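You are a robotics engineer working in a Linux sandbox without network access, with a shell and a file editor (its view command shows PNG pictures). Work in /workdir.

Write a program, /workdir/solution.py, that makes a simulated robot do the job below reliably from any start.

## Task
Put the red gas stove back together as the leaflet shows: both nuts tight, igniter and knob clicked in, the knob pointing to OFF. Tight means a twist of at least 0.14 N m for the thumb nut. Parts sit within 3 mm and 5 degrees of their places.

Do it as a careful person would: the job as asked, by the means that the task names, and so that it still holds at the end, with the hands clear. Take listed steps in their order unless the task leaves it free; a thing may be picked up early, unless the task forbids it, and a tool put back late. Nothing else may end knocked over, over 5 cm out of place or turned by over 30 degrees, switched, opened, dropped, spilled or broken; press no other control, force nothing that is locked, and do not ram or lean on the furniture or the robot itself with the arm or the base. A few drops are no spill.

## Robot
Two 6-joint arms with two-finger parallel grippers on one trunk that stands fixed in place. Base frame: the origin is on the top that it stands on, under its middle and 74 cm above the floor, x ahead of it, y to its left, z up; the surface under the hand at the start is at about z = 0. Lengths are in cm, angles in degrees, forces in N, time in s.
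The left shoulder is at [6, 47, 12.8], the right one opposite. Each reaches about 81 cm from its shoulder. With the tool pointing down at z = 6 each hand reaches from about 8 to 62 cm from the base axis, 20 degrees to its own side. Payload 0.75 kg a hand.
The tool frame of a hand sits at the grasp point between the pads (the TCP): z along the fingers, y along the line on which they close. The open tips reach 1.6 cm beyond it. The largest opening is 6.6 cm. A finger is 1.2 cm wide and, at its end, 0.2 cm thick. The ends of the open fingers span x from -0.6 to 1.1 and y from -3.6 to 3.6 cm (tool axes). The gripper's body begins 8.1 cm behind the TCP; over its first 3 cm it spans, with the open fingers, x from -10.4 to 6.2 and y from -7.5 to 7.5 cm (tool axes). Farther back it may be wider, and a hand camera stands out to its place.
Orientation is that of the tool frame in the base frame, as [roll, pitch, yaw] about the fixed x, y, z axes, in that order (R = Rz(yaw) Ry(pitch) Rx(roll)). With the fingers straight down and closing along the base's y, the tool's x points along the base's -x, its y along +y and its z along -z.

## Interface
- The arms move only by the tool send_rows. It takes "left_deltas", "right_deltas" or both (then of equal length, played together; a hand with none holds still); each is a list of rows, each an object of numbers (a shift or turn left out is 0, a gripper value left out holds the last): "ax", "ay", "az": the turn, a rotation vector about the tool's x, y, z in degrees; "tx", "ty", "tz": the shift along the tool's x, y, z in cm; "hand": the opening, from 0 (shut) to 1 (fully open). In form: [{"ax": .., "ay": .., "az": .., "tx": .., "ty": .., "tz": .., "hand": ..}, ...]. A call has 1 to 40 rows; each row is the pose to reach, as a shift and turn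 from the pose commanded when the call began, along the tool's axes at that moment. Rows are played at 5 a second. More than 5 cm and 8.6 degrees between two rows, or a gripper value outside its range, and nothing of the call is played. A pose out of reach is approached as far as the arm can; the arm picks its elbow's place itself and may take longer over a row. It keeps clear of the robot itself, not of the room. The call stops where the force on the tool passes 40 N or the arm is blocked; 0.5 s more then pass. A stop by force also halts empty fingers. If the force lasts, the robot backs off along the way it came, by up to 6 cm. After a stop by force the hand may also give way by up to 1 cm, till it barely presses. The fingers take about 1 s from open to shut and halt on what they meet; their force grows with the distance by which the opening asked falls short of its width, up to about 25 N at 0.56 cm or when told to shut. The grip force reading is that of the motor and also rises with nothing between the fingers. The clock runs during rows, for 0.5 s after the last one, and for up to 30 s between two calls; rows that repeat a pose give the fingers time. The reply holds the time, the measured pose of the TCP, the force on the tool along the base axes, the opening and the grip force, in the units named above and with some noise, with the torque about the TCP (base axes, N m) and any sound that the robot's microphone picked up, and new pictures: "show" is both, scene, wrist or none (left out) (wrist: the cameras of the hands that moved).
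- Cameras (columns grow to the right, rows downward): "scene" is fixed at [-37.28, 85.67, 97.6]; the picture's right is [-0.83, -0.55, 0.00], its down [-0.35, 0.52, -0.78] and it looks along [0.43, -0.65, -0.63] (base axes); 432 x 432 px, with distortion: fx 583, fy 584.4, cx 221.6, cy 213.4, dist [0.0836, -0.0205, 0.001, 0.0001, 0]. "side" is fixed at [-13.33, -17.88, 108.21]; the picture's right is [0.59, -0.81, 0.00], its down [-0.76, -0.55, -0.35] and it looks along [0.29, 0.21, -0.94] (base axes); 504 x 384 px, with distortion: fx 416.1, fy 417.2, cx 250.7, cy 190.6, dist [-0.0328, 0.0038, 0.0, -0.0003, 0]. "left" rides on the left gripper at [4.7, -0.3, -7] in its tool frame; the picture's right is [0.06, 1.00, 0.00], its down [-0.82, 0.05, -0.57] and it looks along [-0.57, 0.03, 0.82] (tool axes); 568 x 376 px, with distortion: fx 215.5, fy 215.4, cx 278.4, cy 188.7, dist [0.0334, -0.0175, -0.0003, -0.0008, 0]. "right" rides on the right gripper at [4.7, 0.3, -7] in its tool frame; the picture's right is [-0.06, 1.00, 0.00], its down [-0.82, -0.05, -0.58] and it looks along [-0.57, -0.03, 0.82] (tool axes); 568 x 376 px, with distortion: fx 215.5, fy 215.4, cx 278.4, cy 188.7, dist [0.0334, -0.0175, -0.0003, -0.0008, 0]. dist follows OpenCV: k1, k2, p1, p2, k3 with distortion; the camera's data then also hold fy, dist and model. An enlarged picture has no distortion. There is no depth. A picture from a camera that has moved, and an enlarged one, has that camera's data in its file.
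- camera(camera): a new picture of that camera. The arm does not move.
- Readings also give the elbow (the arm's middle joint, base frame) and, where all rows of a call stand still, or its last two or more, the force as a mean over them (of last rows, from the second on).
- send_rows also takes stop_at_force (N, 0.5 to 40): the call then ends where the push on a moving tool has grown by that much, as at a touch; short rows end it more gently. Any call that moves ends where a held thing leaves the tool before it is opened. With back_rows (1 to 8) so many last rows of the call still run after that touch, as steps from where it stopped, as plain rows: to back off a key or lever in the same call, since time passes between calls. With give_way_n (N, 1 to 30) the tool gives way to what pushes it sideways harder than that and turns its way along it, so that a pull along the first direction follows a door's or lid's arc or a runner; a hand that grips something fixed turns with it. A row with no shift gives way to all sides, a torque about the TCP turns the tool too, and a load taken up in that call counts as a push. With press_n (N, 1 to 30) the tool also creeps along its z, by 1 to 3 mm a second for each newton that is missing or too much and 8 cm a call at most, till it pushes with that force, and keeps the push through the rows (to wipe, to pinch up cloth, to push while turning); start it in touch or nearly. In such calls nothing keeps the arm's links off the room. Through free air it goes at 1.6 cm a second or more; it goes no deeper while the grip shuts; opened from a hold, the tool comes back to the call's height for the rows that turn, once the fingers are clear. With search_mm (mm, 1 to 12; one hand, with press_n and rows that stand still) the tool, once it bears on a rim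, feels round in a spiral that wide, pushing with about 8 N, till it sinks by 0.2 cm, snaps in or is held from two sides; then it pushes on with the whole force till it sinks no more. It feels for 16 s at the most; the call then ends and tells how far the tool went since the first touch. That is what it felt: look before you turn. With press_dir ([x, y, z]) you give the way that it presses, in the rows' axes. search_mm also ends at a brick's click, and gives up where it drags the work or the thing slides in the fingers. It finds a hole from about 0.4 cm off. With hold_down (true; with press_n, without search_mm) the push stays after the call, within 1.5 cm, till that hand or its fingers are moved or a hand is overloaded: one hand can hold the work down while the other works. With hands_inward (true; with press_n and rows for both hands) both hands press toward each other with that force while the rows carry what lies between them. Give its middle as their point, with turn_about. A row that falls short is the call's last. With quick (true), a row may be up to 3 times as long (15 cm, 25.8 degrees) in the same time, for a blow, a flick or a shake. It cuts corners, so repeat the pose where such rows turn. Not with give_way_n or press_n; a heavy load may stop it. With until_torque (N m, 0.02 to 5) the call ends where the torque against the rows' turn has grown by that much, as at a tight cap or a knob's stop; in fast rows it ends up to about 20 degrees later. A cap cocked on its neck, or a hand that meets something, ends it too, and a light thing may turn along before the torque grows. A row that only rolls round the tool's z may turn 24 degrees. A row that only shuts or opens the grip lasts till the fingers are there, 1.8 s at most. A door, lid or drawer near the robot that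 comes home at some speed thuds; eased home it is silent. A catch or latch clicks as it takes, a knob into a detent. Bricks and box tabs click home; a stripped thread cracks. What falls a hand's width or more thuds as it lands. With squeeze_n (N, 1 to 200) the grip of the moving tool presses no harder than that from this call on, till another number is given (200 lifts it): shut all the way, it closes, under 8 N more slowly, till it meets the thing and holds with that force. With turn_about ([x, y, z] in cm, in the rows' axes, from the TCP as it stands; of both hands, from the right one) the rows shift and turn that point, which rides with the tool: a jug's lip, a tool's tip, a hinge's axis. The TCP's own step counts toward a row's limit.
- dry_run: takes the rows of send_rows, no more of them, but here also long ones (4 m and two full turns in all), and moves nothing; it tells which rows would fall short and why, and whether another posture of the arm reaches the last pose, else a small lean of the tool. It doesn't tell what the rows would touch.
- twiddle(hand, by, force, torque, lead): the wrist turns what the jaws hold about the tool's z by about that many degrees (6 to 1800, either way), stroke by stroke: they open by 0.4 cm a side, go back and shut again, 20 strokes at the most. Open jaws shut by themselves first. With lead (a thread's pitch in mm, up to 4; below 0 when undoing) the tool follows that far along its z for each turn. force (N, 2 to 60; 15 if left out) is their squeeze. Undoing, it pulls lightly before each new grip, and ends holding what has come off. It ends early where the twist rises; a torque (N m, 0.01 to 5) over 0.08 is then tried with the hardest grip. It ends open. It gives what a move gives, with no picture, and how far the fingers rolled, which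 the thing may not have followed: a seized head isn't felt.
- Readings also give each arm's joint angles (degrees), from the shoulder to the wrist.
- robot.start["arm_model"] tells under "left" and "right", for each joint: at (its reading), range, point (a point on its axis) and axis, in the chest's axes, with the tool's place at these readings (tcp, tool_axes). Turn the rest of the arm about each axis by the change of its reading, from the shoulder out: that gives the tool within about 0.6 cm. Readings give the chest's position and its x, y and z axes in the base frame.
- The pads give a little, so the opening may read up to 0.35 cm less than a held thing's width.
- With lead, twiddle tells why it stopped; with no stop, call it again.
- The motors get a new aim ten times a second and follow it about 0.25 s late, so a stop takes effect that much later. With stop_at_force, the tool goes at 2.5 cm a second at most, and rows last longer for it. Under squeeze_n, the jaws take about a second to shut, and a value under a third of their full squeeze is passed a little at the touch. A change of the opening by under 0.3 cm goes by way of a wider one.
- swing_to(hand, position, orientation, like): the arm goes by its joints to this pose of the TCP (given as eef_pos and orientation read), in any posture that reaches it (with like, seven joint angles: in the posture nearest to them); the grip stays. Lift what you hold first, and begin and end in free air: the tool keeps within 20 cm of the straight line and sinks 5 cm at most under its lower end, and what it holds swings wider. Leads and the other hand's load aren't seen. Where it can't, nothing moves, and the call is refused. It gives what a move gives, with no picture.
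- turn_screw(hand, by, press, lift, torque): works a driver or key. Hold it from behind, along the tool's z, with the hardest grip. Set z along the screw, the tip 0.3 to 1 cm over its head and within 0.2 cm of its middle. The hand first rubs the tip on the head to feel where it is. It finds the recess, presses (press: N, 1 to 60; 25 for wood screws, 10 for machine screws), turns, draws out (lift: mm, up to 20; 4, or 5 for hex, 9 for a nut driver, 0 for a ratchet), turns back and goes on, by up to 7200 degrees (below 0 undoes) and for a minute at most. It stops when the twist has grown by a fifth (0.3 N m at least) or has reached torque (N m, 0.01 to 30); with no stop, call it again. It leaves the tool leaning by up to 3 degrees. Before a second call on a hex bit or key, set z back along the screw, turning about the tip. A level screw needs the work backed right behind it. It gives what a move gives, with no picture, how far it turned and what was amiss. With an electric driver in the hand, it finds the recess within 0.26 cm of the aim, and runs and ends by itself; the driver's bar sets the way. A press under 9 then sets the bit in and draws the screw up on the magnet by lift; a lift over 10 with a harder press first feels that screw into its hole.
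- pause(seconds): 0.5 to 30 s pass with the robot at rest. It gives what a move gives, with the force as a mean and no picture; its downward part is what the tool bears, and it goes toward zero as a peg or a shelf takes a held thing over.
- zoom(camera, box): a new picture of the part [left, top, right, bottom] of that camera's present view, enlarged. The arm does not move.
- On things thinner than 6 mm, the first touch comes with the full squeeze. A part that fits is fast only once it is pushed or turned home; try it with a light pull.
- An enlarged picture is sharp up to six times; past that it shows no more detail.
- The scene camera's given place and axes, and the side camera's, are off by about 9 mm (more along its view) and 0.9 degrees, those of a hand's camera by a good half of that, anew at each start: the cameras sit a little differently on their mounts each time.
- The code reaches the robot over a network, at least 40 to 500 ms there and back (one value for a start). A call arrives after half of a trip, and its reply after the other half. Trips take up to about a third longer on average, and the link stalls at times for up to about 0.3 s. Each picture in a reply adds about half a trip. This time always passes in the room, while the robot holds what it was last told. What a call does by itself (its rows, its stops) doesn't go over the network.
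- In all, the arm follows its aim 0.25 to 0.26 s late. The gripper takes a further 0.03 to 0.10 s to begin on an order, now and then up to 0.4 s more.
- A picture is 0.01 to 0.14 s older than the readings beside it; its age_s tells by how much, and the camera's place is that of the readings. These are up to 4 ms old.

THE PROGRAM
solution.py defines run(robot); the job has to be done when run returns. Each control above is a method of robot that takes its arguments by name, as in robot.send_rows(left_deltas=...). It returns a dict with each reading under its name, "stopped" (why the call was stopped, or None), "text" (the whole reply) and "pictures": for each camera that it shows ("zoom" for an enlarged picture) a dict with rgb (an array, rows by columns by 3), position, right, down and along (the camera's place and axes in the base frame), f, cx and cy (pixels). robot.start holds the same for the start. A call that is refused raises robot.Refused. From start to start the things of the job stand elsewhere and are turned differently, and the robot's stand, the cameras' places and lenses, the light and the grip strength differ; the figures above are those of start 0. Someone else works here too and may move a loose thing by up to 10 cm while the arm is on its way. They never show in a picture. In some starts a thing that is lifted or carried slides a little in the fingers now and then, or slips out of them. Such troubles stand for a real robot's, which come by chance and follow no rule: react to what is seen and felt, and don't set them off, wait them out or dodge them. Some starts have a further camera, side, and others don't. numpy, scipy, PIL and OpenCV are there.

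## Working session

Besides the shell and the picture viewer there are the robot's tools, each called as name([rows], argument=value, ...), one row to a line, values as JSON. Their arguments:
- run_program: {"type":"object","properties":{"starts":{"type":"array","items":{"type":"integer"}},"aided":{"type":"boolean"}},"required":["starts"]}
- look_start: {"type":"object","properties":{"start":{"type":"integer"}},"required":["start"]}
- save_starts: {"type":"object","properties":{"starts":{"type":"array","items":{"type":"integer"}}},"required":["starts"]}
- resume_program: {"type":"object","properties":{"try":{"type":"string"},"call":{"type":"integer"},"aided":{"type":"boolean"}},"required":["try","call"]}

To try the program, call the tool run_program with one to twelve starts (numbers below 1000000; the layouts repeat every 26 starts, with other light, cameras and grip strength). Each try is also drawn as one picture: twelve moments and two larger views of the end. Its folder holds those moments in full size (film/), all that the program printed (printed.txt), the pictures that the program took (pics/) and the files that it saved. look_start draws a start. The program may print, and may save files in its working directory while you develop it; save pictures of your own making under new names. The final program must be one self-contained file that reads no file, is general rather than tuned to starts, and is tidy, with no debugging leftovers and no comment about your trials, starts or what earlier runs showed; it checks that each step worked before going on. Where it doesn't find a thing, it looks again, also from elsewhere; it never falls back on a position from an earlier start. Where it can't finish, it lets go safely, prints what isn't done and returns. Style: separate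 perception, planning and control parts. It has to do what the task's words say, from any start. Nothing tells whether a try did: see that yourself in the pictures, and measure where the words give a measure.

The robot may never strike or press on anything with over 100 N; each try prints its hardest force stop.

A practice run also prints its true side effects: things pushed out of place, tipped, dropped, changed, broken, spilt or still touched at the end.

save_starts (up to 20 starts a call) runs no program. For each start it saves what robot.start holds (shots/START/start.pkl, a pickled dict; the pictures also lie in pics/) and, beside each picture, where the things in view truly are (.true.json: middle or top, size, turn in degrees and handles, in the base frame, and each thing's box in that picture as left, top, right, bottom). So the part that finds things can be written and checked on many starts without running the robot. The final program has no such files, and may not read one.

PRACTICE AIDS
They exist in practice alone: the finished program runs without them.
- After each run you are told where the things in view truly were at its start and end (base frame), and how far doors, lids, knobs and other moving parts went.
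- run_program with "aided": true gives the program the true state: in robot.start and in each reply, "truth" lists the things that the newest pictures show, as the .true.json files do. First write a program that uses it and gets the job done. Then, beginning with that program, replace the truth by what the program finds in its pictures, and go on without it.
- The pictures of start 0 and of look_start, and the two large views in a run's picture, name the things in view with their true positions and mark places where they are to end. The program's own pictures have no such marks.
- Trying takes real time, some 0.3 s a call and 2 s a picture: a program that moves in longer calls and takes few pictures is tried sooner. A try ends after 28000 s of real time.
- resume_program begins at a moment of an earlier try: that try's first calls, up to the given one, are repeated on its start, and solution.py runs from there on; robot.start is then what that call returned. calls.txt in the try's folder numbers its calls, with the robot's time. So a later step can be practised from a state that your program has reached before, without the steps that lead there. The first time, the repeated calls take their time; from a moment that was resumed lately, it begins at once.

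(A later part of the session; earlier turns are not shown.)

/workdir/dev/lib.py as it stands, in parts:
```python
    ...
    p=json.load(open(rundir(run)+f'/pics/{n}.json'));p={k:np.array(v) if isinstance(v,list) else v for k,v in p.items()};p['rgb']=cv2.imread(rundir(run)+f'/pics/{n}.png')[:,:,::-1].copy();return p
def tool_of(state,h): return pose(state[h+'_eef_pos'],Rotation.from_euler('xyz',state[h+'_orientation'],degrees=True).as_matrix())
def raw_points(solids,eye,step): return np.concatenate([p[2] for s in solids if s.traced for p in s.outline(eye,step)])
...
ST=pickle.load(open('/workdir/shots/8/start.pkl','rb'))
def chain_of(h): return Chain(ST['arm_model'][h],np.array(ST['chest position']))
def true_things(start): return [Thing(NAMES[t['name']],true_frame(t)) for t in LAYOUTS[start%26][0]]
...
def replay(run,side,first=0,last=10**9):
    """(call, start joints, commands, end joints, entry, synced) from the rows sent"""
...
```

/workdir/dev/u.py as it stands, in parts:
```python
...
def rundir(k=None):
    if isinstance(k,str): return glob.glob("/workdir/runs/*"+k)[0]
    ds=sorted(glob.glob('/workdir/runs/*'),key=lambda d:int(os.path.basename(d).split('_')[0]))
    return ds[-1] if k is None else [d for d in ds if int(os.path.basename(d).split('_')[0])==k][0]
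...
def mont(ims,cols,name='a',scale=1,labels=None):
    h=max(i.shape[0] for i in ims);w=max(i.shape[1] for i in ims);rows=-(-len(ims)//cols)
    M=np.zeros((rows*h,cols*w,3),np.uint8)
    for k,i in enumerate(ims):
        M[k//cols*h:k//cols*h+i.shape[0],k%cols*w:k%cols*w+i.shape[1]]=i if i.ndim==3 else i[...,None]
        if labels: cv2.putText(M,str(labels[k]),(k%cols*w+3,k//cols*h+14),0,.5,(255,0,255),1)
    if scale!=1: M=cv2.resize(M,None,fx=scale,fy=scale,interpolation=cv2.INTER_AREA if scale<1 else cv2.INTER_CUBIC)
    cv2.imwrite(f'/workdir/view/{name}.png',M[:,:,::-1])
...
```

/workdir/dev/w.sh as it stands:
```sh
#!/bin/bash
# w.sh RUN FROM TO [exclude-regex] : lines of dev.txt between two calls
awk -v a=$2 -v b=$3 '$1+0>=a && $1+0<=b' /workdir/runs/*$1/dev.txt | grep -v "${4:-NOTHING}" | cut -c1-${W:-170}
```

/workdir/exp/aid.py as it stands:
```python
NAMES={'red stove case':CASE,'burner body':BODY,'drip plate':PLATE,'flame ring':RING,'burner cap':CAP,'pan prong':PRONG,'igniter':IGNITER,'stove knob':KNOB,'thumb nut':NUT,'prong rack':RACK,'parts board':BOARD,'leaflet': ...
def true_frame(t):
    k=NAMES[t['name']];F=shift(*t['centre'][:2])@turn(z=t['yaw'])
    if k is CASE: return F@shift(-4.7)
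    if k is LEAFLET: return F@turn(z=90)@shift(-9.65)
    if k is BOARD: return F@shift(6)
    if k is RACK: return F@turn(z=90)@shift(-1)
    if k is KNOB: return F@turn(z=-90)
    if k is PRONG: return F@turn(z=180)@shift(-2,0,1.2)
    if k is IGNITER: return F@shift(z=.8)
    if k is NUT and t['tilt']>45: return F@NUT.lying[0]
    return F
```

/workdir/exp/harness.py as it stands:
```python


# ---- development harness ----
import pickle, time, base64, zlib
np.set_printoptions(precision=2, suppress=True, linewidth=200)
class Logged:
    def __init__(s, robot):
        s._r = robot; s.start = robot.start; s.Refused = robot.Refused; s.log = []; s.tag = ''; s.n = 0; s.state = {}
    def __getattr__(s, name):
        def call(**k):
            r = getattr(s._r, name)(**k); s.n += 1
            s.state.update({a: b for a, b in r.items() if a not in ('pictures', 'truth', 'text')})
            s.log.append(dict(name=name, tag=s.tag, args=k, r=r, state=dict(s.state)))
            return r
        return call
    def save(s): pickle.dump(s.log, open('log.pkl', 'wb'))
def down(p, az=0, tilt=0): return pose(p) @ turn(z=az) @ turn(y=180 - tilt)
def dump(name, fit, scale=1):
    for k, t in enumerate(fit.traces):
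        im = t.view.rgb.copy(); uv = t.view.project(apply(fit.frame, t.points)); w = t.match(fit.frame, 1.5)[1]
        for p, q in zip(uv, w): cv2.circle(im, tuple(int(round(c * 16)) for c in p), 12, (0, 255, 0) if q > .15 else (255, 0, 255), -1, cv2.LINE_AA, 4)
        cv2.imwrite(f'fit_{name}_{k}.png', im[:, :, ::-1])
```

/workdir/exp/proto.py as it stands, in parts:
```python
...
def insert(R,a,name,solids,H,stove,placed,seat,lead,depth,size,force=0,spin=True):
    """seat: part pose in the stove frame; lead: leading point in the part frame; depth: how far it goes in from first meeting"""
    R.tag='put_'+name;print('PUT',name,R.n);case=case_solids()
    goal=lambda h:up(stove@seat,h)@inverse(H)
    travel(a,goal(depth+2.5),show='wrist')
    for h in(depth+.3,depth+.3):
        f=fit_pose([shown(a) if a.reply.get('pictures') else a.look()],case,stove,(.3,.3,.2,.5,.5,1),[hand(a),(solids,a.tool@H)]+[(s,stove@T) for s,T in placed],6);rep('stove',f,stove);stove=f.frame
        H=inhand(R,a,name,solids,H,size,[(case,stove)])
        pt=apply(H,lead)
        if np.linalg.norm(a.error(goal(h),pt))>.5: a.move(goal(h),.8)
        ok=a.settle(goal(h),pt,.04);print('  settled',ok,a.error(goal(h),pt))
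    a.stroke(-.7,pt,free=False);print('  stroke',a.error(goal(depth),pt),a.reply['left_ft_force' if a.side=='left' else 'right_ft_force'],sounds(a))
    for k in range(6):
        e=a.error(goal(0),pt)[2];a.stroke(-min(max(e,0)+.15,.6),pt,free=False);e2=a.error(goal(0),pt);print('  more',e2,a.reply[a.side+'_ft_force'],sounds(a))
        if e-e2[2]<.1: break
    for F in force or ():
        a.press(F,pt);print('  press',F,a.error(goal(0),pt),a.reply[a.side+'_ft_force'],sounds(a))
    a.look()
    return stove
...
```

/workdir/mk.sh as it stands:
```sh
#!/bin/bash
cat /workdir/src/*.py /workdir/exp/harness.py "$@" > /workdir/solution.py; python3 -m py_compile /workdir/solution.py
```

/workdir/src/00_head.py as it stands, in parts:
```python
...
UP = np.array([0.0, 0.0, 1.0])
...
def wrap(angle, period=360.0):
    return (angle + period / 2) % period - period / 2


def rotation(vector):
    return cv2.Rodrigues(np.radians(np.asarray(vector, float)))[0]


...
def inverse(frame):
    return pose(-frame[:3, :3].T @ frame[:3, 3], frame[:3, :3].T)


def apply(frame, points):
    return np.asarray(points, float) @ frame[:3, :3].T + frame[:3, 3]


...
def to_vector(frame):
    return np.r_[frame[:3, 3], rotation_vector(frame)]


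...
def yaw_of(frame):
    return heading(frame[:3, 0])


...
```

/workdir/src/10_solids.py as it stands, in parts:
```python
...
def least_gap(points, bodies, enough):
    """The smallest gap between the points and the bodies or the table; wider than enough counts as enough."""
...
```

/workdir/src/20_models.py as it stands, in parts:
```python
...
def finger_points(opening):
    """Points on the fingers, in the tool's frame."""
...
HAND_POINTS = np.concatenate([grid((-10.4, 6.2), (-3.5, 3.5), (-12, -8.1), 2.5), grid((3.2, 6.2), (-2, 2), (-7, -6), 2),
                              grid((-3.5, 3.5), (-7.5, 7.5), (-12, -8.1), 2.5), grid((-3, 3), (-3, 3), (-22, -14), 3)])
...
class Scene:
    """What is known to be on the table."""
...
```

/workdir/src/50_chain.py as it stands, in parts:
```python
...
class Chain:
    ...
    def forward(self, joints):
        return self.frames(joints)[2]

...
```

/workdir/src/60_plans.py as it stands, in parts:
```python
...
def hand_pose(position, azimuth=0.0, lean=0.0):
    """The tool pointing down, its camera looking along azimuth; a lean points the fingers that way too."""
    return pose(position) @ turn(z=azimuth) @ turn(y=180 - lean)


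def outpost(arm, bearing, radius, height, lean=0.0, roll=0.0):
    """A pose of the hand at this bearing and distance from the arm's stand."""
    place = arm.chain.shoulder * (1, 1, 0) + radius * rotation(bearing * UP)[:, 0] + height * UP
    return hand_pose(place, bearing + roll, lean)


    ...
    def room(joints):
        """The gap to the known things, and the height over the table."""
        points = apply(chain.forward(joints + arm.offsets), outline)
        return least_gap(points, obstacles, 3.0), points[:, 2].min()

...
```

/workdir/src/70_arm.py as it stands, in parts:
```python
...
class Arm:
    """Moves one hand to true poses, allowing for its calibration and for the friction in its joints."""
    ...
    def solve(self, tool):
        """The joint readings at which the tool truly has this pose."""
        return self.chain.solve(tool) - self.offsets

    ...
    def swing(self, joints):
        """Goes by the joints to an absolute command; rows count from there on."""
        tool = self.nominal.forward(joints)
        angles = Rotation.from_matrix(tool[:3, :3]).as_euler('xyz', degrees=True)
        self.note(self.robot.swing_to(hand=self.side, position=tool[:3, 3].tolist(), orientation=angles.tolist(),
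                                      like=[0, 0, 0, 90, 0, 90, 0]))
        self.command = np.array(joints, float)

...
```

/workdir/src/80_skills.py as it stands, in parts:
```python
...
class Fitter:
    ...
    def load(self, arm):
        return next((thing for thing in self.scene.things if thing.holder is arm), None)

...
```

```bash
cd /workdir/runs && grep -h "release prong\|misfit prong\|take prong\|TROUBLE" 017_start149/dev.txt | cut -c1-130; grep -n "take ring" 017_start154/dev.txt; grep -h "release prong\|misfit prong\|take prong\|TROUBLE" 017_start150/dev.txt | cut -c1-130;  grep -h "release prong\|misfit prong\|take prong\|TROUBLE" 017_start148/dev.txt | cut -c1-130; ls 017_start149/film | tail -4
```

```text
 394   892 take prong right lean 24 cost 3.9 to plate
 424   971   misfit prong 0.18 0.8
 424   971   release prong True [-0.06 0.11 0.00|0.0 0.0 0.6] TRUE [5.6 5.5 8.5] foot 6.3 yaw 45 tilt 0
 424   971 take prong right lean 16 cost 2.5 to plate
 454  1042   misfit prong inf inf
 454  1042   release prong False [-0.00 0.00 0.00|-0.0 0.0 -1.5] TRUE [-6.   4.5  8.5] foot 6.3 yaw 133 tilt 0
 454  1042 TROUBLE the pan prong does not sit right 
 467  1118 take prong left lean 0 cost 0.4 to plate
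 480  1201 take prong left lean 0 cost 0.7 to plate
 526  1404   misfit prong 0.28 4.0
 526  1404   release prong True [-0.12 -0.05 -0.00|0.0 -0.0 1.0] TRUE [-5.5  5.6  8.6] foot 6.3 yaw 135 tilt 2
 526  1404 take prong right lean 0 cost 0.5 to plate
 561  1483   misfit prong 0.12 2.9
 561  1483   release prong True [-0.05 -0.01 -0.00|-0.0 -0.0 -0.1] TRUE [ 5.6 -5.8  8.9] foot 6.5 yaw -46 tilt 5
 561  1483 take prong right lean 0 cost 0.4 to plate
 592  1560   misfit prong 0.14 1.5
 592  1560   release prong True [0.11 -0.02 0.00|0.0 -0.0 0.1] TRUE [-5.6 -5.7  8.5] foot 6.3 yaw -135 tilt 0
278: 392   944 take ring left lean 0 cost 0.7 to body
307: 433  1036 take ring left lean 0 cost 0.8 to body
319: 453  1142 take ring left lean 0 cost 0.8 to body
334: 484  1312 take ring left lean 0 cost 0.8 to body
348: 515  1497 take ring left lean 0 cost 0.8 to body
362: 546  1683 take ring left lean 0 cost 0.8 to body
376: 577  1869 take ring left lean 0 cost 0.8 to body
391: 608  2053 take ring left lean 0 cost 0.8 to body
405: 639  2237 take ring left lean 0 cost 0.8 to body
 336   800 take prong right lean 16 cost 4.3 to plate
 366   870   misfit prong 0.38 4.6
 366   870   release prong True [0.02 -0.00 -0.00|-0.0 -0.0 0.1] TRUE [-5.5  5.5  8.5] foot 6.3 yaw 135 tilt 0
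 366   870 take prong right lean 8 cost 1.3 to plate
 395   944 TROUBLE the right arm stopped: out of reach 
 398   956 take prong left lean 0 cost 0.4 to plate
 416   996   misfit prong 0.33 0.3
 416   996   release prong True [-0.00 0.03 -0.00|-0.0 0.0 -0.2] TRUE [-5.5 -5.9  8.5] foot 6.3 yaw -135 tilt 0
 416   996 take prong right lean 0 cost 0.5 to plate
 448  1062   misfit prong 0.07 0.9
 448  1062   release prong True [-0.05 0.03 -0.00|0.0 -0.0 -1.5] TRUE [5.7 5.5 8.4] foot 6.0 yaw 44 tilt 4
 448  1062 take prong right lean 0 cost 0.4 to plate
 470  1112   misfit prong 0.03 0.5
 470  1112   release prong True [0.02 -0.00 -0.00|-0.0 -0.0 -0.3] TRUE [ 5.8 -5.8  8.4] foot 6.2 yaw -45 tilt 2
 382   976 TROUBLE the drip plate does not go into its place 
 403  1030 TROUBLE the left arm stopped: stopped in row 6 (left hand): the force on the tool passed its limit at 46 N (the reading
 515  1273 take prong right lean 32 cost 5.9 to plate
 545  1341   misfit prong 0.10 0.7
 545  1341   release prong True [0.01 -0.06 0.00|-0.0 0.0 0.2] TRUE [-5.7  5.7  8.5] foot 6.3 yaw 135 tilt 0
 545  1341 take prong right lean 32 cost 5.7 to plate
 576  1426   misfit prong 0.25 2.6
 576  1426   release prong True [-0.00 0.14 -0.00|0.0 0.0 -1.5] TRUE [-5.4 -5.7  8.4] foot 6.2 yaw -137 tilt 1
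 576  1426 take prong right lean 0 cost 0.5 to plate
 604  1505   misfit prong 0.33 0.5
 604  1505   release prong True [0.02 -0.04 -0.00|-0.0 -0.0 0.0] TRUE [5.9 5.6 8.5] foot 6.3 yaw 45 tilt 0
 604  1505 take prong right lean 0 cost 0.4 to plate
 635  1572   misfit prong 0.10 1.1
 635  1572   release prong True [0.04 0.04 -0.00|0.0 0.0 -0.4] TRUE [ 5.8 -5.7  8.4] foot 5.9 yaw -46 tilt 4
08_1050s.png
09_1187s.png
10_1450s.png
11_1636s.png
```

```bash
cd /workdir/runs && ls 017_start149 | grep -v "^fit_"; ls 017_start149/film; cd ../dev; python3 - <<'E'
from lib import *
for run in ('017_start149','017_start150','017_start148'):
    L=load(run);T={};st=None
    for i,e in enumerate(L):
        for t in e['r'].get('truth') or ():
            if t['name']=='red stove case': st=true_frame(t)
            if t['name']=='pan prong' and st is not None:
                p=apply(inverse(st),t['centre'])
                if abs(p[0])<12 and abs(p[1])<12 and p[2]<9.5: T[(np.sign(p[0]),np.sign(p[1]))]=(i+1,p.round(2),t['foot_top_z'],t['tilt'],round(wrap(t['yaw']-yaw_of(st))),t['size'])
    print(run);[print('  ',v) for v in T.values()]
print(t)
E
```

```text
calls.txt
dev.txt
film
film.png
fits.pkl
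log.pkl
pics
printed.txt
solution.py
00_0s.png
01_46s.png
02_129s.png
03_188s.png
04_276s.png
05_426s.png
06_587s.png
07_911s.png
08_1050s.png
09_1187s.png
10_1450s.png
11_1636s.png
017_start149
   (489, array([5.7 , 5.48, 8.5 ]), [6.3, 10.6], 1, 46, [8.0, 0.3, 4.3])
   (616, array([-5.5 ,  5.58,  8.5 ]), [6.3, 10.6], 0, 134, [8.0, 0.3, 4.3])
   (616, array([ 5.8 , -5.72,  8.5 ]), [6.3, 10.6], 4, -45, [8.0, 0.3, 4.3])
   (616, array([-5.6 , -5.72,  8.5 ]), [6.3, 10.6], 0, -135, [8.0, 0.3, 4.3])
017_start150
   (491, array([-5.47,  5.54,  8.5 ]), [6.3, 10.6], 0, 135, [8.0, 0.3, 4.3])
   (491, array([-5.48, -5.87,  8.5 ]), [6.3, 10.6], 0, -135, [8.0, 0.3, 4.3])
   (491, array([5.74, 5.5 , 8.4 ]), [6.0, 10.8], 3, 44, [8.0, 0.3, 4.3])
   (491, array([ 5.92, -5.79,  8.5 ]), [6.3, 10.6], 0, -45, [8.0, 0.3, 4.3])
017_start148
   (638, array([-5.51,  5.57,  8.5 ]), [6.3, 10.6], 0, 135, [8.0, 0.3, 4.3])
   (638, array([-5.41, -5.84,  8.5 ]), [6.3, 10.6], 0, -137, [8.0, 0.3, 4.3])
   (638, array([5.91, 5.57, 8.5 ]), [6.3, 10.6], 0, 45, [8.0, 0.3, 4.3])
   (638, array([ 5.8 , -5.65,  8.4 ]), [5.9, 10.8], 4, -46, [8.0, 0.3, 4.3])
{'name': 'prong rack', 'centre': [43.4, -32.8, 1.2], 'size': [16.0, 7.0, 2.4], 'yaw': -76.0, 'tilt': 0, 'foot_top_z': [0.0, 2.4]}
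```

```bash
cd /workdir/dev && python3 - <<'E'
from u import *
d=rundir('017_start149')
ims=[cv2.imread(f)[:,:,::-1] for f in sorted(glob.glob(d+'/film/*'))[-4:]]
print(ims[0].shape);mont(ims,2,scale=min(1.6,850/ims[0].shape[1]))
E
W=150 ./w.sh 017_start149 440 500 "fit .* stove\|held\|fit .* plate"
```

```text
(400, 640, 3)
 441  1013   take True width 0.15
 441  1013 put prong right
 442  1022   fit 129 prong 0.90/39 [-0.00 0.01 -0.02|-0.2 -0.0 -0.2] z 8.97
 443  1025   fit 132 prong 0.87/45 [0.00 -0.00 -0.03|-0.1 -0.1 0.0] z 8.07
 444  1028   settle [0.01 -0.19 0.02]
 450  1036   land [-0.10 -0.42 0.28]
 451  1038   sink [-0.19 -1.18 0.02][0.4, -1.2, -2.5]
 451  1038   put []
 454  1042   fit 134 prong 0.29/195 [-0.02 0.02 -0.16|-0.9 -0.6 0.8] z 6.08
 454  1042   misfit prong inf inf
 454  1042   fit 135 prong 0.27/189 [0.04 -0.06 0.00|-0.0 0.0 1.0] z 6.24
 454  1042   release prong False [-0.00 0.00 0.00|-0.0 0.0 -1.5] TRUE [-6.   4.5  8.5] foot 6.3 yaw 133 tilt 0
 454  1042 TROUBLE the pan prong does not sit right 
 454  1042 recover prong TRUE [-6.   4.5  8.5] foot 6.3 yaw 133 tilt 0
 455  1042 look_round prong
 457  1060   rivals stove 1 0.16(21,6,1) 0.09(22,6,35) 0.06(23,8,-96) 0.03(36,-1,88)
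 458  1068   rivals stove 2 0.28(22,5,-90) 0.15(21,6,1) 0.00(61,24,-83) 0.00(66,36,-134)
 459  1082   rivals stove 3 0.29(22,5,-90) 0.00(68,29,153) 0.00(61,24,-83) 0.00(66,36,-134)
 460  1093   rivals stove 4 0.29(22,5,-90) 0.18(21,6,1) 0.04(22,1,90) 0.00(61,23,-87)
 461  1093 hunt stove
 467  1118   rivals stove 6 0.44(22,6,1) 0.29(22,5,-90) 0.03(23,-48,176) 0.00(33,-45,30)
 467  1118 take prong left lean 0 cost 0.4 to plate
 468  1134   fit 137 prong 0.28/109 [-0.05 0.01 -0.01|0.0 -0.1 0.9] z 6.24
 469  1134 look_round prong
 470  1144   rivals stove 1 0.09(22,5,35) 0.07(20,6,1) 0.07(23,7,-99) 0.03(36,-1,88)
 471  1152   rivals stove 2 0.24(22,5,90) 0.07(21,6,-4) 0.07(22,7,-97) 0.00(67,36,-126)
 472  1167   rivals stove 3 0.28(22,5,-90) 0.00(69,30,155) 0.00(60,24,-83) 0.00(67,36,-126)
 473  1178   rivals stove 4 0.28(22,5,-90) 0.07(21,6,-4) 0.00(62,23,-88) 0.00(67,36,-143)
 474  1178 hunt stove
 480  1201   rivals stove 6 0.29(22,5,-90) 0.22(22,6,1) 0.03(23,-48,-177) 0.00(37,-46,12)
 480  1201   take False width 6.59
 480  1201 take prong left lean 0 cost 0.7 to plate
 481  1218   fit 139 prong 0.66/106 [0.01 -0.01 -0.02|-0.1 -0.1 2.3] z 6.21
 487  1235   settle [-0.00 -0.11 0.01]
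 488  1235   fit 140 prong 0.54/210 [-0.06 -0.04 -0.01|0.1 0.0 -0.0] z 6.20
 490  1240   take True width 0.2
 490  1240 put prong left
 492  1241   fit 142 prong 0.54/130 [0.00 -0.03 0.03|-0.7 0.3 0.8] z 10.38
 493  1241 look_round plate
 495  1259   rivals stove 1 0.23(22,5,90) 0.23(22,5,180) 0.18(22,6,1) 0.08(22,6,124)
 496  1267   rivals stove 2 0.19(22,6,0) 0.17(22,6,93) 0.09(22,6,141) 0.03(21,7,-64)
 497  1283   rivals stove 3 0.22(22,6,90) 0.11(19,6,1) 0.09(22,6,127) 0.07(22,6,-63)
 498  1296   rivals stove 4 0.22(22,6,90) 0.22(22,5,-90) 0.11(19,6,1) 0.09(22,6,127)
 499  1296 hunt stove
```

View /workdir/view/a.png

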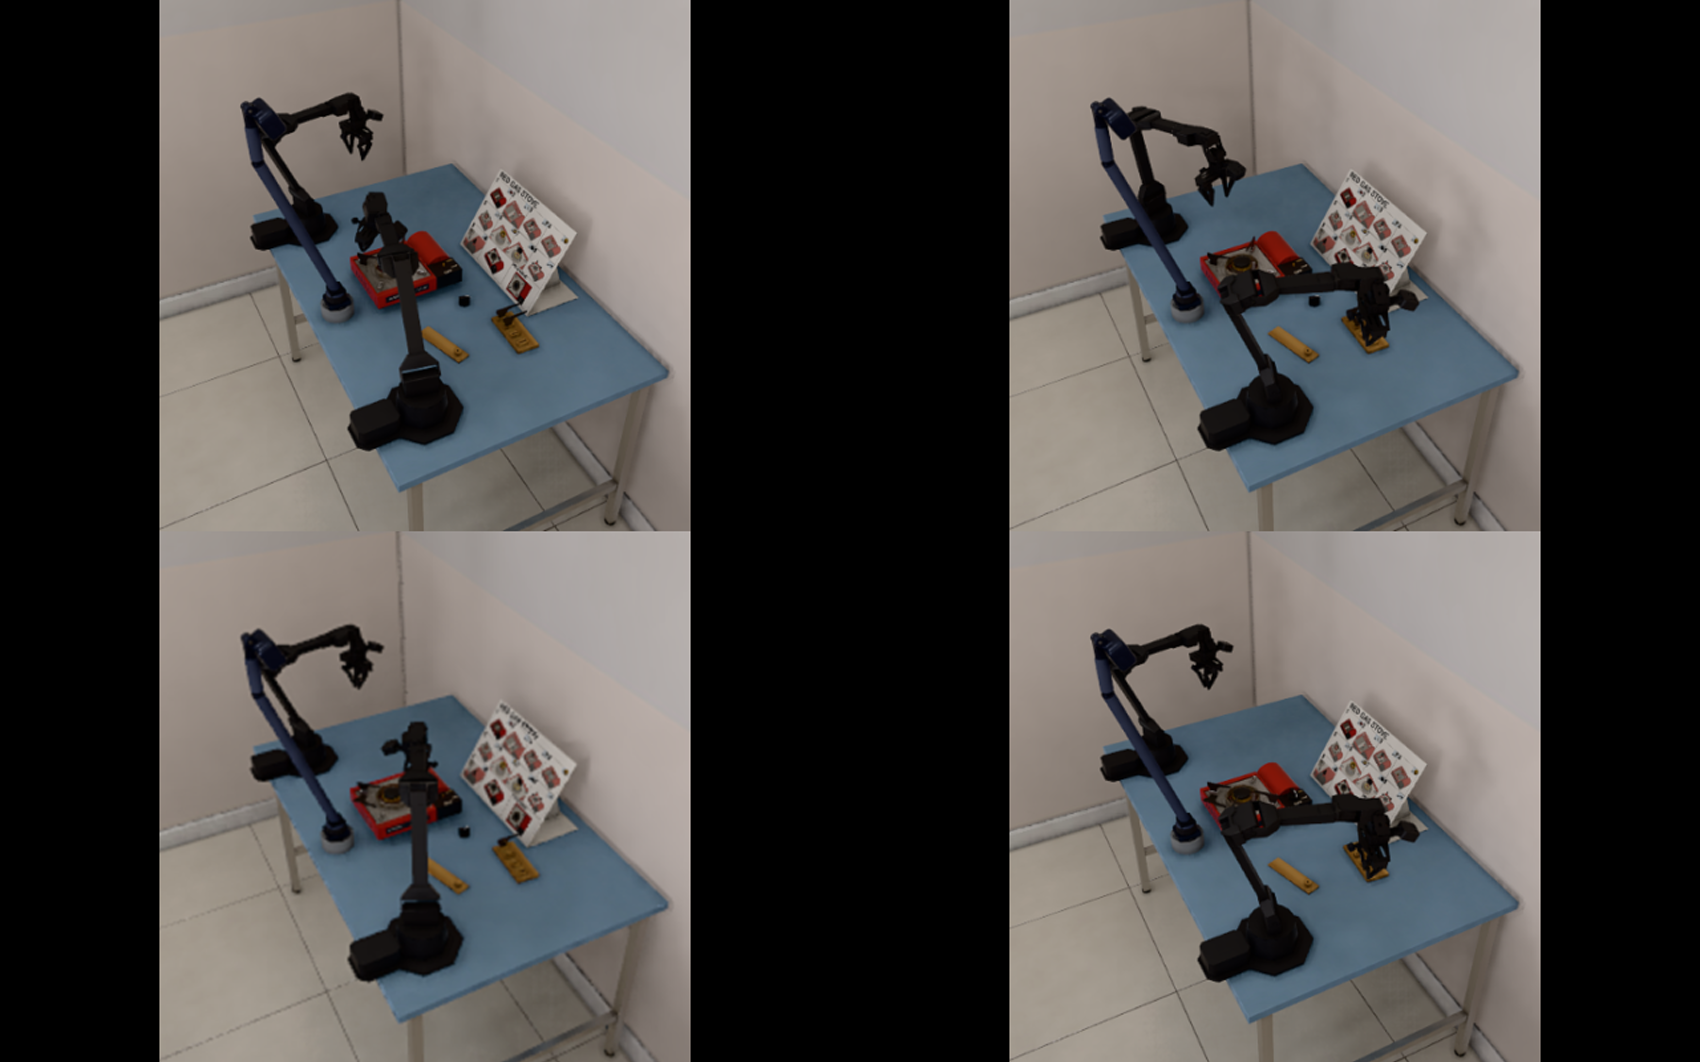

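```bash
cd /workdir/dev && python3 - <<'E'
from lib import *
np.set_printoptions(precision=1)
for run in ('017_start151','017_start150','017_start148','017_start145'):
    k=0
    for side in ('left','right'):
        for n,q,C,new,e,s in replay(run,side):
            t=[l for l in e['r']['text'].splitlines() if 'out of reach' in l]
            if t and k<1:
                k+=1;c=chain_of(side);print(run,n,side,t[0][55:260]);print('   rows',len(C),'last cmd',C[-1],'tcp',c.forward(C[-1])[:3,3],'ended',new,e['r'][side+'_eef_pos'])
print(ST['arm_model']['left']['range'])
E
grep -n "" ../runs/017_start148/calls.txt | tail -4 | cut -c1-200
```

```text
017_start151 381 left n: row 3 (row 3: the arm would meet the robot's body; short by 0.4 cm and 0.0 degrees)
   rows 7 last cmd [-65.5 -16.1 147.5  -1.7  48.6  -6.2] tcp [11.4 34.1  2.4] ended [-65.6 -19.9 145.3  -1.6  54.9  -5.8] [11.32, 34.11, 4.2]
017_start150 394 right an: row 1 (row 1: the arm can't take that pose from this posture; short by 0.0 cm and 3.0 degrees)
   rows 2 last cmd [ 63.6  53.9  40.1   3.4  84.  117.9] tcp [29.6  3.1  8.8] ended [ 63.5  52.1  40.2   3.2  82.5 117.1] [29.95, 3.54, 10.45]
017_start148 637 right an: row 3 (row 3: the arm would meet the robot's body; short by 0.4 cm and 0.0 degrees)
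   rows 7 last cmd [  8.1 -13.5 144.3  -0.5  52.1 -20.2] tcp [ 20.4 -45.1   3. ] ended [  6.1 -13.7 141.9   0.5  56.5 -25.8] [20.57, -45.3, 4.04]
017_start145 553 left n: row 25 (row 25: the arm would meet the robot's body; short by 0.6 cm and 2.0 degrees)
   rows 27 last cmd [ -64.8   -9.7  137.5    7.9   66.4 -144.7] tcp [14.1 35.6  5.3] ended [ -65.2   -5.6  131.1    9.    68.9 -134.2] [15.59, 33.14, 6.65]
[[-175.0, 175.0], [-104.0, 70.0], [0.0, 0.0], [2.0, 178.0], [-175.0, 175.0], [-105.0, 126.0], [-175.0, 175.0]]
635:635 1581.3 s zoom
636:636 1585.7 s send_rows
637:637 1587.5 s send_rows
638:638 1590.4 s send_rows
```

```bash
cd /workdir/dev && W=150 ./w.sh 017_start150 380 398 "fit .* stove\|held\|fit .* plate"; python3 - <<'E'
from lib import *
np.set_printoptions(precision=1)
for n,q,C,new,e,s in replay('017_start150','right',386,396):
    print(n,len(C),C[-1],new,e['r']['right_ft_force'],e['r']['right_width'],[l[:250] for l in e['r']['text'].splitlines() if 'out of reach' in l])
E
```

```text
 384   927   settle [-0.21 -0.23 -0.09]
 390   936   land [-0.28 -0.33 -0.54]
 392   939   sink [-0.31 -0.36 0.34][1.8, 5.7, -1.6]
 393   941   press 5 z 6.61 
 393   941   put []
 395   944 TROUBLE the right arm stopped: out of reach 
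 395   944 recover prong TRUE [-5.5 -5.9  8.5] foot 6.3 yaw -135 tilt 0
 396   944 look_round prong
 398   956   rivals stove 1 0.57(35,-4,-98) 0.28(35,-4,-8) 0.20(35,-4,82) 0.20(35,-4,172)
 398   956 take prong left lean 0 cost 0.4 to plate
386 4 [ 62.6  55.3  31.    5.5  89.8 118.1] [ 62.4  56.   31.8   5.6  89.5 117.2] [5.0, 8.9, 0.1] 0.21 []
387 4 [ 62.6  55.3  31.7   5.5  89.3 118. ] [ 62.4  56.   32.8   5.5  88.5 117.2] [10.1, 19.5, 1.5] 0.21 []
388 4 [ 62.6  55.3  32.7   5.4  88.5 118.1] [ 62.6  55.3  34.3   5.1  87.2 117.3] [2.6, 5.1, -2.8] 0.21 []
389 4 [ 62.8  54.7  34.2   5.   87.2 118.1] [ 62.9  54.9  35.2   4.4  86.4 117.3] [9.2, 17.8, 5.4] 0.21 []
390 6 [ 63.1  54.4  35.1   4.3  87.  118.2] [ 63.2  54.4  35.9   4.   86.2 117.5] [1.0, 0.4, -4.9] 0.21 []
391 6 [ 63.4  53.8  36.8   3.9  85.8 118.3] [ 63.3  53.6  37.5   3.7  84.9 117.3] [2.3, 3.4, -3.3] 0.19 []
392 5 [ 63.5  53.   38.3   3.6  84.5 118.1] [ 63.4  52.7  39.1   3.5  83.5 117.1] [1.8, 5.7, -1.6] 0.19 []
393 6 [ 63.6  53.9  40.1   3.4  84.  117.9] [ 63.5  52.1  40.2   3.3  82.6 117.1] [3.8, 7.2, 7.4] 0.19 []
394 2 [ 63.6  53.9  40.1   3.4  84.  117.9] [ 63.5  52.1  40.2   3.2  82.5 117.1] [3.1, 8.2, 2.1] 1.99 ["right hand out of reach, approached as far as the arm can: row 1 (row 1: the arm can't take that pose from this posture; short by 0.0 cm and 3.0 degrees)"]
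395 1 [ 63.7  51.5  40.1   3.1  83.  117.9] [ 63.5  52.2  40.2   3.2  82.8 117.7] [1.5, 4.3, 1.7] 1.99 []
```

```bash
cd /workdir && cat > exp/e9.py <<'E'
def run(robot):
    rng=np.random.default_rng(1);out=[];arm=Arm(robot,'left');Arm(robot,'right').swing(arm.solve(outpost(arm,-15,25,22))*0+np.array([-15,0,100,0,80,0]))
    for bearing0,mode in ((-60,'stand'),(10,'stand'),(-110,'stand'),(-90,'pole')):
        arm.swing(arm.solve(outpost(arm,bearing0,24,20)))
        n=0
        while n<220:
            if mode=='stand': T=outpost(arm,bearing0+rng.uniform(-35,35),rng.uniform(9,24),rng.uniform(1.8,7))
            else:
                a=rng.uniform(-60,100);T=hand_pose(rng.uniform(7,22)*rotation(a*UP)[:,0]+UP*rng.uniform(2,14))
            T=hand_pose(T[:3,3],rng.uniform(-180,180),rng.choice([0,0,0,15,-15,30,-30]))
            q=arm.nominal.solve(T)
            if arm.nominal.room(q)<2: continue
            n+=1;back=inverse(arm.nominal.forward(arm.command));top=arm.command.copy();top[5]=q[5]
            F=[arm.nominal.forward((arm.command+top)/2),arm.nominal.forward(top),arm.nominal.forward((top+q)/2),T]
            rows=[dict(zip(('tx','ty','tz','ax','ay','az'),map(float,to_vector(back@f)))) for f in F]
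            try: t=robot.dry_run(left_deltas=rows)['text']
            except robot.Refused as e: t='REFUSED '+str(e)
            out.append((mode,T,q,t))
    pickle.dump(out,open('dry.pkl','wb'))
E
./mk.sh exp/e9.py
```

```text
(no output)
```

run_program(starts=[8])

```text
start 8: the program ran to its end; ended at 139 s after 885 calls; force stops 0; side effects: none; picture: runs/018_start8/film.png
truly, at the start (base frame, cm): red stove case middle [33.0, 0.2, 4.3], turned -90.0 degrees; burner body middle [15.5, 29.5, 2.4], turned 28.0 degrees; drip plate middle [38.9, 30.2, 1.0], turned -6.0 degrees; flame ring middle [14.8, 3.3, 0.9], turned -76.0 degrees; burner cap middle [10.6, -10.0, 0.8], turned 152.0 degrees; pan prong middle [44.1, -19.5, 3.4], turned 177.0 degrees; pan prong middle [43.9, -23.5, 3.4], turned 177.0 degrees; pan prong middle [43.8, -27.5, 3.4], turned 177.0 degrees; pan prong middle [43.6, -31.5, 3.4], turned 177.0 degrees; igniter middle [30.8, -32.4, 3.6], turned -106.0 degrees; stove knob middle [13.9, -20.9, 1.4], turned -149.0 degrees; thumb nut middle [48.1, -6.2, 0.8], turned 138.0 degrees; thumb nut middle [19.9, -43.4, 0.8], turned -5.0 degrees; parts board middle [32.5, -26.7, 1.0], turned -106.0 degrees; prong rack middle [42.9, -25.5, 1.2], turned -93.0 degrees
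truly, at the end (base frame, cm): red stove case middle [33.0, 0.2, 4.3], turned -90.0 degrees; burner body middle [15.5, 29.5, 2.4], turned 28.0 degrees; drip plate middle [38.9, 30.2, 1.0], turned -6.0 degrees; flame ring middle [14.8, 3.3, 0.9], turned -76.0 degrees; burner cap middle [10.6, -10.0, 0.8], turned 152.0 degrees; pan prong middle [44.1, -19.5, 3.4], turned 177.0 degrees; pan prong middle [43.9, -23.5, 3.4], turned 177.0 degrees; pan prong middle [43.8, -27.5, 3.4], turned 177.0 degrees; pan prong middle [43.6, -31.5, 3.4], turned 177.0 degrees; igniter middle [30.8, -32.4, 3.6], turned -106.0 degrees; stove knob middle [13.9, -20.9, 1.4], turned -149.0 degrees; thumb nut middle [48.1, -6.2, 0.8], turned 138.0 degrees; thumb nut middle [19.9, -43.4, 0.8], turned -5.0 degrees; parts board middle [32.5, -26.7, 1.0], turned -106.0 degrees; prong rack middle [42.9, -25.5, 1.2], turned -93.0 degrees
```

```bash
cd /workdir/dev && cat > k1.py <<'E'
from lib import *
import re,collections
D=pickle.load(open(rundir('018_start8')+'/dry.pkl','rb'));c=chain_of('left');sc=Scene([c.shoulder,chain_of('right').shoulder])
def bad(t):
    m=re.findall(r'row 4: ([^;]*); short by ([\d.]+) cm and ([\d.]+)',t)
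    return m[0] if m else None
if __name__=='__main__':
  print(collections.Counter((m,(bad(t) or ('ok',))[0],'REF' in t) for m,T,q,t in D))
  print([t[:420] for m,T,q,t in D if bad(t)][:2]); print([t[:200] for m,T,q,t in D if not bad(t)][:1])
  for mode in ('stand','pole'):
    for name,pts in (('fing',finger_points(6.6)),('hand',HAND_POINTS)):
        g=np.array([least_gap(apply(T,pts),[sc.robot],9) for m,T,q,t in D if m==mode]);b=np.array([bool(bad(t)) for m,T,q,t in D if m==mode])
        print(mode,name,[(k,int(b[(g>=k)&(g<k+1)].sum()),int(((g>=k)&(g<k+1)).sum())) for k in range(-3,10)])
E
python3 k1.py
```

```text
Counter({('stand', "the arm would meet the robot's body", False): 333, ('stand', 'ok', False): 322, ('pole', 'ok', False): 180, ('pole', "the arm would meet the robot's body", False): 39, ('stand', 'joint 6 at its end (1 is at the shoulder)', False): 5, ('pole', 'joint 6 at its end (1 is at the shoulder)', False): 1})
["left hand would fall short: row 4 (row 4: the arm would meet the robot's body; short by 3.8 cm and 20.0 degrees; no clear posture reaches the last pose from here; it does with the tool turned by [27.0, 7.0, 11.0] degrees about the base axes)", "left hand would fall short: row 4 (row 4: the arm would meet the robot's body; short by 0.8 cm and 1.0 degrees; no clear posture reaches the last pose from here; it does with the tool turned by [8.0, 12.0, -3.0] degrees about the base axes)"]
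['every row is in reach']
stand fing [(-3, 31, 31), (-2, 33, 33), (-1, 58, 58), (0, 68, 102), (1, 66, 123), (2, 34, 108), (3, 13, 84), (4, 0, 66), (5, 1, 21), (6, 0, 0), (7, 0, 0), (8, 0, 0), (9, 0, 0)]
stand hand [(-3, 51, 54), (-2, 59, 61), (-1, 38, 48), (0, 38, 43), (1, 30, 45), (2, 25, 59), (3, 8, 44), (4, 4, 55), (5, 0, 39), (6, 0, 47), (7, 0, 38), (8, 0, 26), (9, 0, 16)]
pole fing [(-3, 6, 11), (-2, 8, 11), (-1, 6, 13), (0, 6, 23), (1, 6, 30), (2, 4, 28), (3, 1, 21), (4, 0, 16), (5, 0, 14), (6, 0, 15), (7, 0, 15), (8, 1, 5), (9, 0, 16)]
pole hand [(-3, 15, 24), (-2, 3, 16), (-1, 0, 15), (0, 0, 17), (1, 1, 25), (2, 0, 9), (3, 0, 19), (4, 0, 10), (5, 0, 11), (6, 0, 9), (7, 0, 16), (8, 1, 11), (9, 0, 15)]
```

```bash
cd /workdir/dev && cat > k2.py <<'E'
from k1 import *
from scipy.optimize import differential_evolution as de
S=[(T,q,bool(bad(t))) for m,T,q,t in D if m=='stand' and 'joint 6' not in t];b=np.array([s[2] for s in S])
FP=finger_points(6.6)[::3];P=[np.array([apply(T,pts)-c.shoulder*[1,1,0] for T,q,_ in S]) for pts in (FP,HAND_POINTS)]
RZ=[(np.hypot(p[...,0],p[...,1]),p[...,2]) for p in P]
def gap(x):
    return np.min([np.minimum(np.maximum(r-x[0],z-x[1]),np.maximum(r-x[2+k],z-x[4])).min(1) for k,(r,z) in enumerate(RZ)],0)
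def cost(x):
    g=gap(x);return (np.where(b,3,1)/(1+np.exp(np.clip(np.where(b,-g,g)*3,-30,30)))).sum()
r=de(cost,[(6,15),(0,6),(5,14),(5,14),(8,30)],seed=1,maxiter=25,popsize=10);g=gap(r.x);print(r.x,r.fun,'missed',(b&(g>0)).sum(),'false',(~b&(g<0)).sum())
for (T,q,_),gg in zip(S,g):
    if _ and gg>0.7: print('  ',q.round(0),'r %.1f z %.1f g %.1f'%(np.hypot(*(T[:2,3]-c.shoulder[:2])),T[2,3],gg))
S=[(T,q,bool(bad(t))) for m,T,q,t in D if m=='pole' and 'joint 6' not in t];b=np.array([s[2] for s in S])
P=[np.array([apply(T,pts) for T,q,_ in S]) for pts in (FP,HAND_POINTS)];RZ=[(np.hypot(p[...,0],p[...,1]),p[...,2]) for p in P]
r=de(cost,[(2,10),(0,10),(0,8),(0,8),(8,60)],seed=1,maxiter=25,popsize=10);g=gap(r.x);print(r.x,r.fun,'missed',(b&(g>0)).sum(),'false',(~b&(g<0)).sum())
for (T,q,_),gg in zip(S,g):
    if _ and gg>0.7: print('  ',q.round(0),T[:3,3].round(1),'g %.1f'%gg)
E
OMP_NUM_THREADS=1 python3 k2.py
```

```text
[10.345  5.734 11.721  6.268 10.654] 74.44148028528184 missed 7 false 38
   [-147.    4.  126.    7.   79.   10.] r 15.8 z 6.7 g 1.7
   [-145.  -12.  134.    0.   58. -150.] r 19.0 z 6.9 g 2.4
   [-143.  -11.  140.    0.   51.  -10.] r 17.4 z 4.0 g 2.5
   [-143.  -12.  134.    0.   58. -155.] r 18.8 z 6.8 g 2.8
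   [-141.  -13.  136.   -0.   57.   20.] r 18.3 z 6.3 g 2.7
[ 4.166  2.826  0.957  2.595 21.83 ] 27.717851090768487 missed 2 false 17
   [-91.  68.  31.  22.  60. 131.] [ 11.1 -18.6   2.6] g 3.2
```

```bash
cd /workdir && grep -n "^def \|^class \|    def " src/10_solids.py; sed -n '/^def least_gap/,/^$/p' src/10_solids.py; sed -n '/^PAINTS/,/^DARK/p' src/10_solids.py; cat dev/p1.py; cat dev/ed.py
```

```text
16:class Block:
19:    def __init__(self, corners, paint, bevel=0.0, traced=True, bore=0.0):
35:    def moved(self, frame):
38:    def gap(self, points):
43:    def off_middle(self, points):
46:    def skin(self, step):
49:    def hit(self, eye, rays):
61:    def outline(self, eye, step):
78:class Lathe:
83:    def __init__(self, profile, paint, at=(0, 0), traced=True):
91:    def moved(self, frame):
96:    def gap(self, points):
105:    def skin(self, step):
108:    def hit(self, eye, rays):
136:    def outline(self, eye, step):
161:def box(x, y, z, paint, frame=np.eye(4), **options):
165:def slab(outline, y, paint, **options):
170:def rod(radius, z, paint, **options):
174:def cast_rays(bodies, eye, rays):
194:def least_gap(points, bodies, enough):
def least_gap(points, bodies, enough):
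    """The smallest gap between the points and the bodies or the table; wider than enough counts as enough."""
    least = min(enough, points[:, 2].min())
    for solids, frame in bodies:
        local = apply(inverse(frame), points)
        for solid in solids:
            near = local[((local - solid.centre) ** 2).sum(1) < (solid.radius + max(least, 0)) ** 2]
            if len(near):
                least = min(least, solid.gap(near).min())
    return least
PAINTS = {
    'table': (110, 145, 165), 'red': (190, 45, 30), 'steel': (190, 186, 172),
    'cast': (130, 126, 115), 'floor': (88, 75, 58), 'black': (44, 41, 36),
    'brass': (190, 150, 25), 'wood': (180, 132, 62), 'white': (222, 220, 214),
    'copper': (200, 105, 30), 'finger': (32, 29, 25), 'unknown': (128, 128, 128),
}
PAINT_NAMES = list(PAINTS)
PAINT_COLOURS = np.array(list(PAINTS.values()), float)
DARK = [PAINT_NAMES.index(name) for name in ('black', 'finger')]
from lib import *
import time,types
from multiprocessing import Pool
class FakeArm:
    def __init__(s,h): s.side=h;s.chain=chain_of(h);s.offsets=np.zeros(6)
def scene_of(s):
    A=[FakeArm('left'),FakeArm('right')];sc=Scene([a.chain.shoulder for a in A]);sc.things=true_things(s);return sc,A
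def lean_of(m): return np.degrees(np.arcsin(-m.grasp[2,0]*-1))
def job(s):
    sc,A=scene_of(s);txt='%2d'%s;t0=time.time()
    for t,seat,spare in leaflet_steps(sc,A):
        txt+=' '+t.kind.name.split()[-1][:2]+':'
        for k in range(4):
            m=plan_step(sc,A,t,seat,spare)
            if m is None: txt+='FAIL';break
            txt+='%s%d'%(m.arm.side[0].upper(),round(lean_of(m)))+('(%.0f)'%m.cost if m.cost>5 else '');t.put(m.seat.frame,m.seat.holder)
            if m.seat is seat: break
        t.put(seat.frame,seat.holder)
    return txt+' %.0fs'%(time.time()-t0)
if __name__=='__main__':
    with Pool(2) as p: print('\n'.join(p.map(job,[int(a) for a in sys.argv[1:]] or range(26))))
def sub(f,a,b):
    f='/workdir/'+f;s=open(f).read(); assert s.count(a)==1,(f,s.count(a),a); open(f,'w').write(s.replace(a,b))
def between(f,a,b,new):
    """replace from the start of a up to (not including) b; b=None: to the end"""
    f='/workdir/'+f;s=open(f).read(); assert s.count(a)==1,(f,s.count(a),a); i=s.index(a); j=len(s) if b is None else s.index(b,i+1); open(f,'w').write(s[:i]+new+s[j:])
```

```bash
cd /workdir/runs && for k in plate ring cap prong knob; do echo "== $k"; for d in 015_* 016_* 017_*; do awk -v k=$k -v d=${d:9} '$3=="fit" && $5==k {f=$6" "$7" "$8" "$9} $3=="misfit" && $4==k {m=$5" "$6; g=f} $3=="release" && $4==k && m!="" {sub(/.*TRUE/,""); print d, m, g, $0; m=""}' $d/dev.txt; done | cut -c1-110 | head -16; done
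```

```text
== plate
145 0.10 0.4 0.86/302 [-0.03 0.07 0.07|0.3  [0.1 0.1 7. ] foot 6.0 yaw -90 tilt 0
146 0.47 2.1 0.78/172 [0.18 -0.21 0.40|-1.7  [0.2 0.1 7.3] foot 6.0 yaw 0 tilt 2
148 0.06 0.5 0.87/325 [0.02 0.00 0.05|-0.3  [-0.   0.1  7. ] foot 6.0 yaw 0 tilt 0
149 0.04 0.5 0.76/284 [0.01 -0.01 0.04|-0.4  [0.  0.1 7. ] foot 6.0 yaw -90 tilt 0
150 0.03 0.3 0.87/254 [-0.00 0.00 0.03|-0.1  [-0.1  0.   7. ] foot 6.0 yaw 0 tilt 0
151 0.02 0.9 0.88/321 [0.03 -0.00 -0.00|-0.1  [-0.1  0.1  7. ] foot 6.0 yaw 0 tilt 0
154 0.08 0.8 0.87/277 [0.05 -0.07 0.04|-0.5  [0.1 0.1 7. ] foot 6.0 yaw -90 tilt 0
== ring
146 0.48 1.5 0.68/221 [-0.20 0.18 -0.41|1.5  [-0.  -0.1  7.6] foot 6.7 yaw -86 tilt 0
148 0.17 0.3 0.62/267 [0.08 -0.15 -0.00|-0.3  [0.2 0.1 7.6] foot 6.7 yaw 107 tilt 0
149 0.07 0.5 0.64/268 [0.05 -0.05 0.03|-0.2  [ 0.1 -0.   7.6] foot 6.7 yaw -71 tilt 1
150 0.11 0.4 0.61/302 [0.02 0.06 -0.09|0.0  [-0.2  0.   7.6] foot 6.7 yaw -10 tilt 0
154 inf inf 0.07/316 [0.06 -0.21 -0.13|-0.2  [0.7 0.1 8.1] foot 6.3 yaw -145 tilt 14
== cap
146 0.23 4.5 0.68/144 [0.11 -0.12 0.19|-3.9  [0.3 0.1 9. ] foot 7.7 yaw -139 tilt 8
148 0.21 4.3 0.63/207 [-0.15 0.01 0.07|-1.5  [ 0.2 -0.1  8.6] foot 7.8 yaw 51 tilt 0
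149 0.30 1.5 0.81/205 [-0.11 -0.05 -0.28|-1.4  [-0.1 -0.1  8.6] foot 7.8 yaw 85 tilt 0
150 0.40 2.5 0.69/201 [-0.17 -0.25 -0.27|-2.5  [-0.  -0.1  8.6] foot 7.8 yaw 93 tilt 0
== prong
146 0.17 0.4 0.77/110 [-0.12 -0.10 0.10|-0.3  [ 5.9 -5.6  8.9] foot 6.7 yaw -44 tilt 2
146 inf inf 0.21/200 [-0.17 0.11 0.01|0.6  [-3.9  4.5  9.3] foot 6.4 yaw 137 tilt 12
148 0.10 0.7 0.84/100 [-0.06 -0.01 -0.03|0.1  [-5.7  5.7  8.5] foot 6.3 yaw 135 tilt 0
148 0.25 2.6 0.70/199 [0.20 0.15 -0.17|0.1  [-5.4 -5.7  8.4] foot 6.2 yaw -137 tilt 1
148 0.33 0.5 0.59/116 [-0.04 0.05 -0.33|-0.2  [5.9 5.6 8.5] foot 6.3 yaw 45 tilt 0
148 0.10 1.1 0.75/217 [-0.04 0.01 -0.05|-0.7  [ 5.8 -5.7  8.4] foot 5.9 yaw -46 tilt 4
149 0.18 0.8 0.71/201 [0.14 -0.00 -0.09|-0.1  [5.6 5.5 8.5] foot 6.3 yaw 45 tilt 0
149 inf inf 0.29/195 [-0.02 0.02 -0.16|-0.9  [-6.   4.5  8.5] foot 6.3 yaw 133 tilt 0
149 0.28 4.0 0.57/207 [0.25 0.16 -0.22|3.0  [-5.5  5.6  8.6] foot 6.3 yaw 135 tilt 2
149 0.12 2.9 0.68/118 [0.15 0.14 0.03|0.4  [ 5.6 -5.8  8.9] foot 6.5 yaw -46 tilt 5
149 0.14 1.5 0.83/206 [0.00 -0.03 0.19|-1.0  [-5.6 -5.7  8.5] foot 6.3 yaw -135 tilt 0
150 0.38 4.6 0.76/163 [0.26 -0.24 -0.31|-3.3  [-5.5  5.5  8.5] foot 6.3 yaw 135 tilt 0
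150 0.33 0.3 0.71/116 [0.03 -0.02 -0.32|-0.0  [-5.5 -5.9  8.5] foot 6.3 yaw -135 tilt 0
150 0.07 0.9 0.64/217 [-0.01 -0.07 -0.03|-0.6  [5.7 5.5 8.4] foot 6.0 yaw 44 tilt 4
150 0.03 0.5 0.78/122 [0.01 -0.01 -0.01|-0.4  [ 5.8 -5.8  8.4] foot 6.2 yaw -45 tilt 2
== knob
149 0.08 0.5 0.71/156 [0.01 0.02 0.07|-0.2  [14.8 -7.3  8. ] foot 6.6 yaw -1 tilt 0
150 0.06 0.6 0.76/142 [0.04 -0.02 -0.03|-0.1  [14.8 -7.2  8. ] foot 6.6 yaw -1 tilt 0awk: fatal: cannot open file `016_start137/dev.txt' for reading: No such file or directory
awk: fatal: cannot open file `016_start137/dev.txt' for reading: No such file or directory
awk: fatal: cannot open file `016_start137/dev.txt' for reading: No such file or directory
awk: fatal: cannot open file `016_start137/dev.txt' for reading: No such file or directory
awk: fatal: cannot open file `016_start137/dev.txt' for reading: No such file or directory
```

```bash
cd /workdir/dev && python3 - <<'E'
from lib import *
np.set_printoptions(precision=1)
for n,q,C,new,e,s in replay('017_start148','right',635,640): print(n,e['name'],len(C),'cmd',C[-1],'got',new)
for n,q,C,new,e,s in replay('017_start148','left',635,640): print(n,e['name'],len(C),'cmd',C[-1],'got',new)
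# desync size after torque stops: residual on long free moves
for run in ('017_start148','017_start149','017_start150'):
  for side in ('left','right'):
    R={True:[],False:[]}
    for n,q,C,new,e,s in replay(run,side):
        if len(C)>8 and not e['r'].get('stopped'): R[s].append(new-C[-1])
    print(run,side,*[(k,len(v),np.median(v,0).round(2).tolist()) for k,v in R.items() if v])
E
```

```text
636 send_rows 14 cmd [  7.8 -18.8 140.6  -0.4  61.2 -22.6] got [  6.6 -16.7 140.3   1.   60.  -25.3]
637 send_rows 7 cmd [  8.1 -13.5 144.3  -0.5  52.1 -20.2] got [  6.1 -13.7 141.9   0.5  56.5 -25.8]
638 send_rows 9 cmd [-15.1  -5.6  97.1  -0.3  93.5   0.5] got [-14.8  -4.8  97.4  -0.7  93.1   0.8]
017_start148 left (True, 12, [0.0, 1.17, 0.49, -0.02, -0.05, 0.03]) (False, 12, [0.18, 0.08, 0.19, 0.07, 0.22, -0.42])
017_start148 right (True, 12, [-0.01, 1.3, 0.33, -0.03, -0.07, -0.05]) (False, 24, [-0.0, 0.7, -0.33, 0.32, 0.06, -0.99])
017_start149 left (True, 12, [-0.1, 1.0, 0.32, 0.04, 0.08, 0.01]) (False, 22, [0.04, 0.1, 0.55, 0.05, -0.05, -1.11])
017_start149 right (True, 13, [0.02, 1.11, 0.37, 0.04, -0.02, 0.08]) (False, 31, [-0.04, 0.46, 0.44, 0.3, -0.41, -0.91])
017_start150 left (True, 17, [0.03, 1.05, 0.37, -0.08, 0.03, 0.0])
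017_start150 right (True, 27, [-0.03, 0.97, 0.3, -0.03, 0.02, -0.0]) (False, 14, [-0.15, 0.48, -0.24, 0.22, -0.06, -0.75])
```

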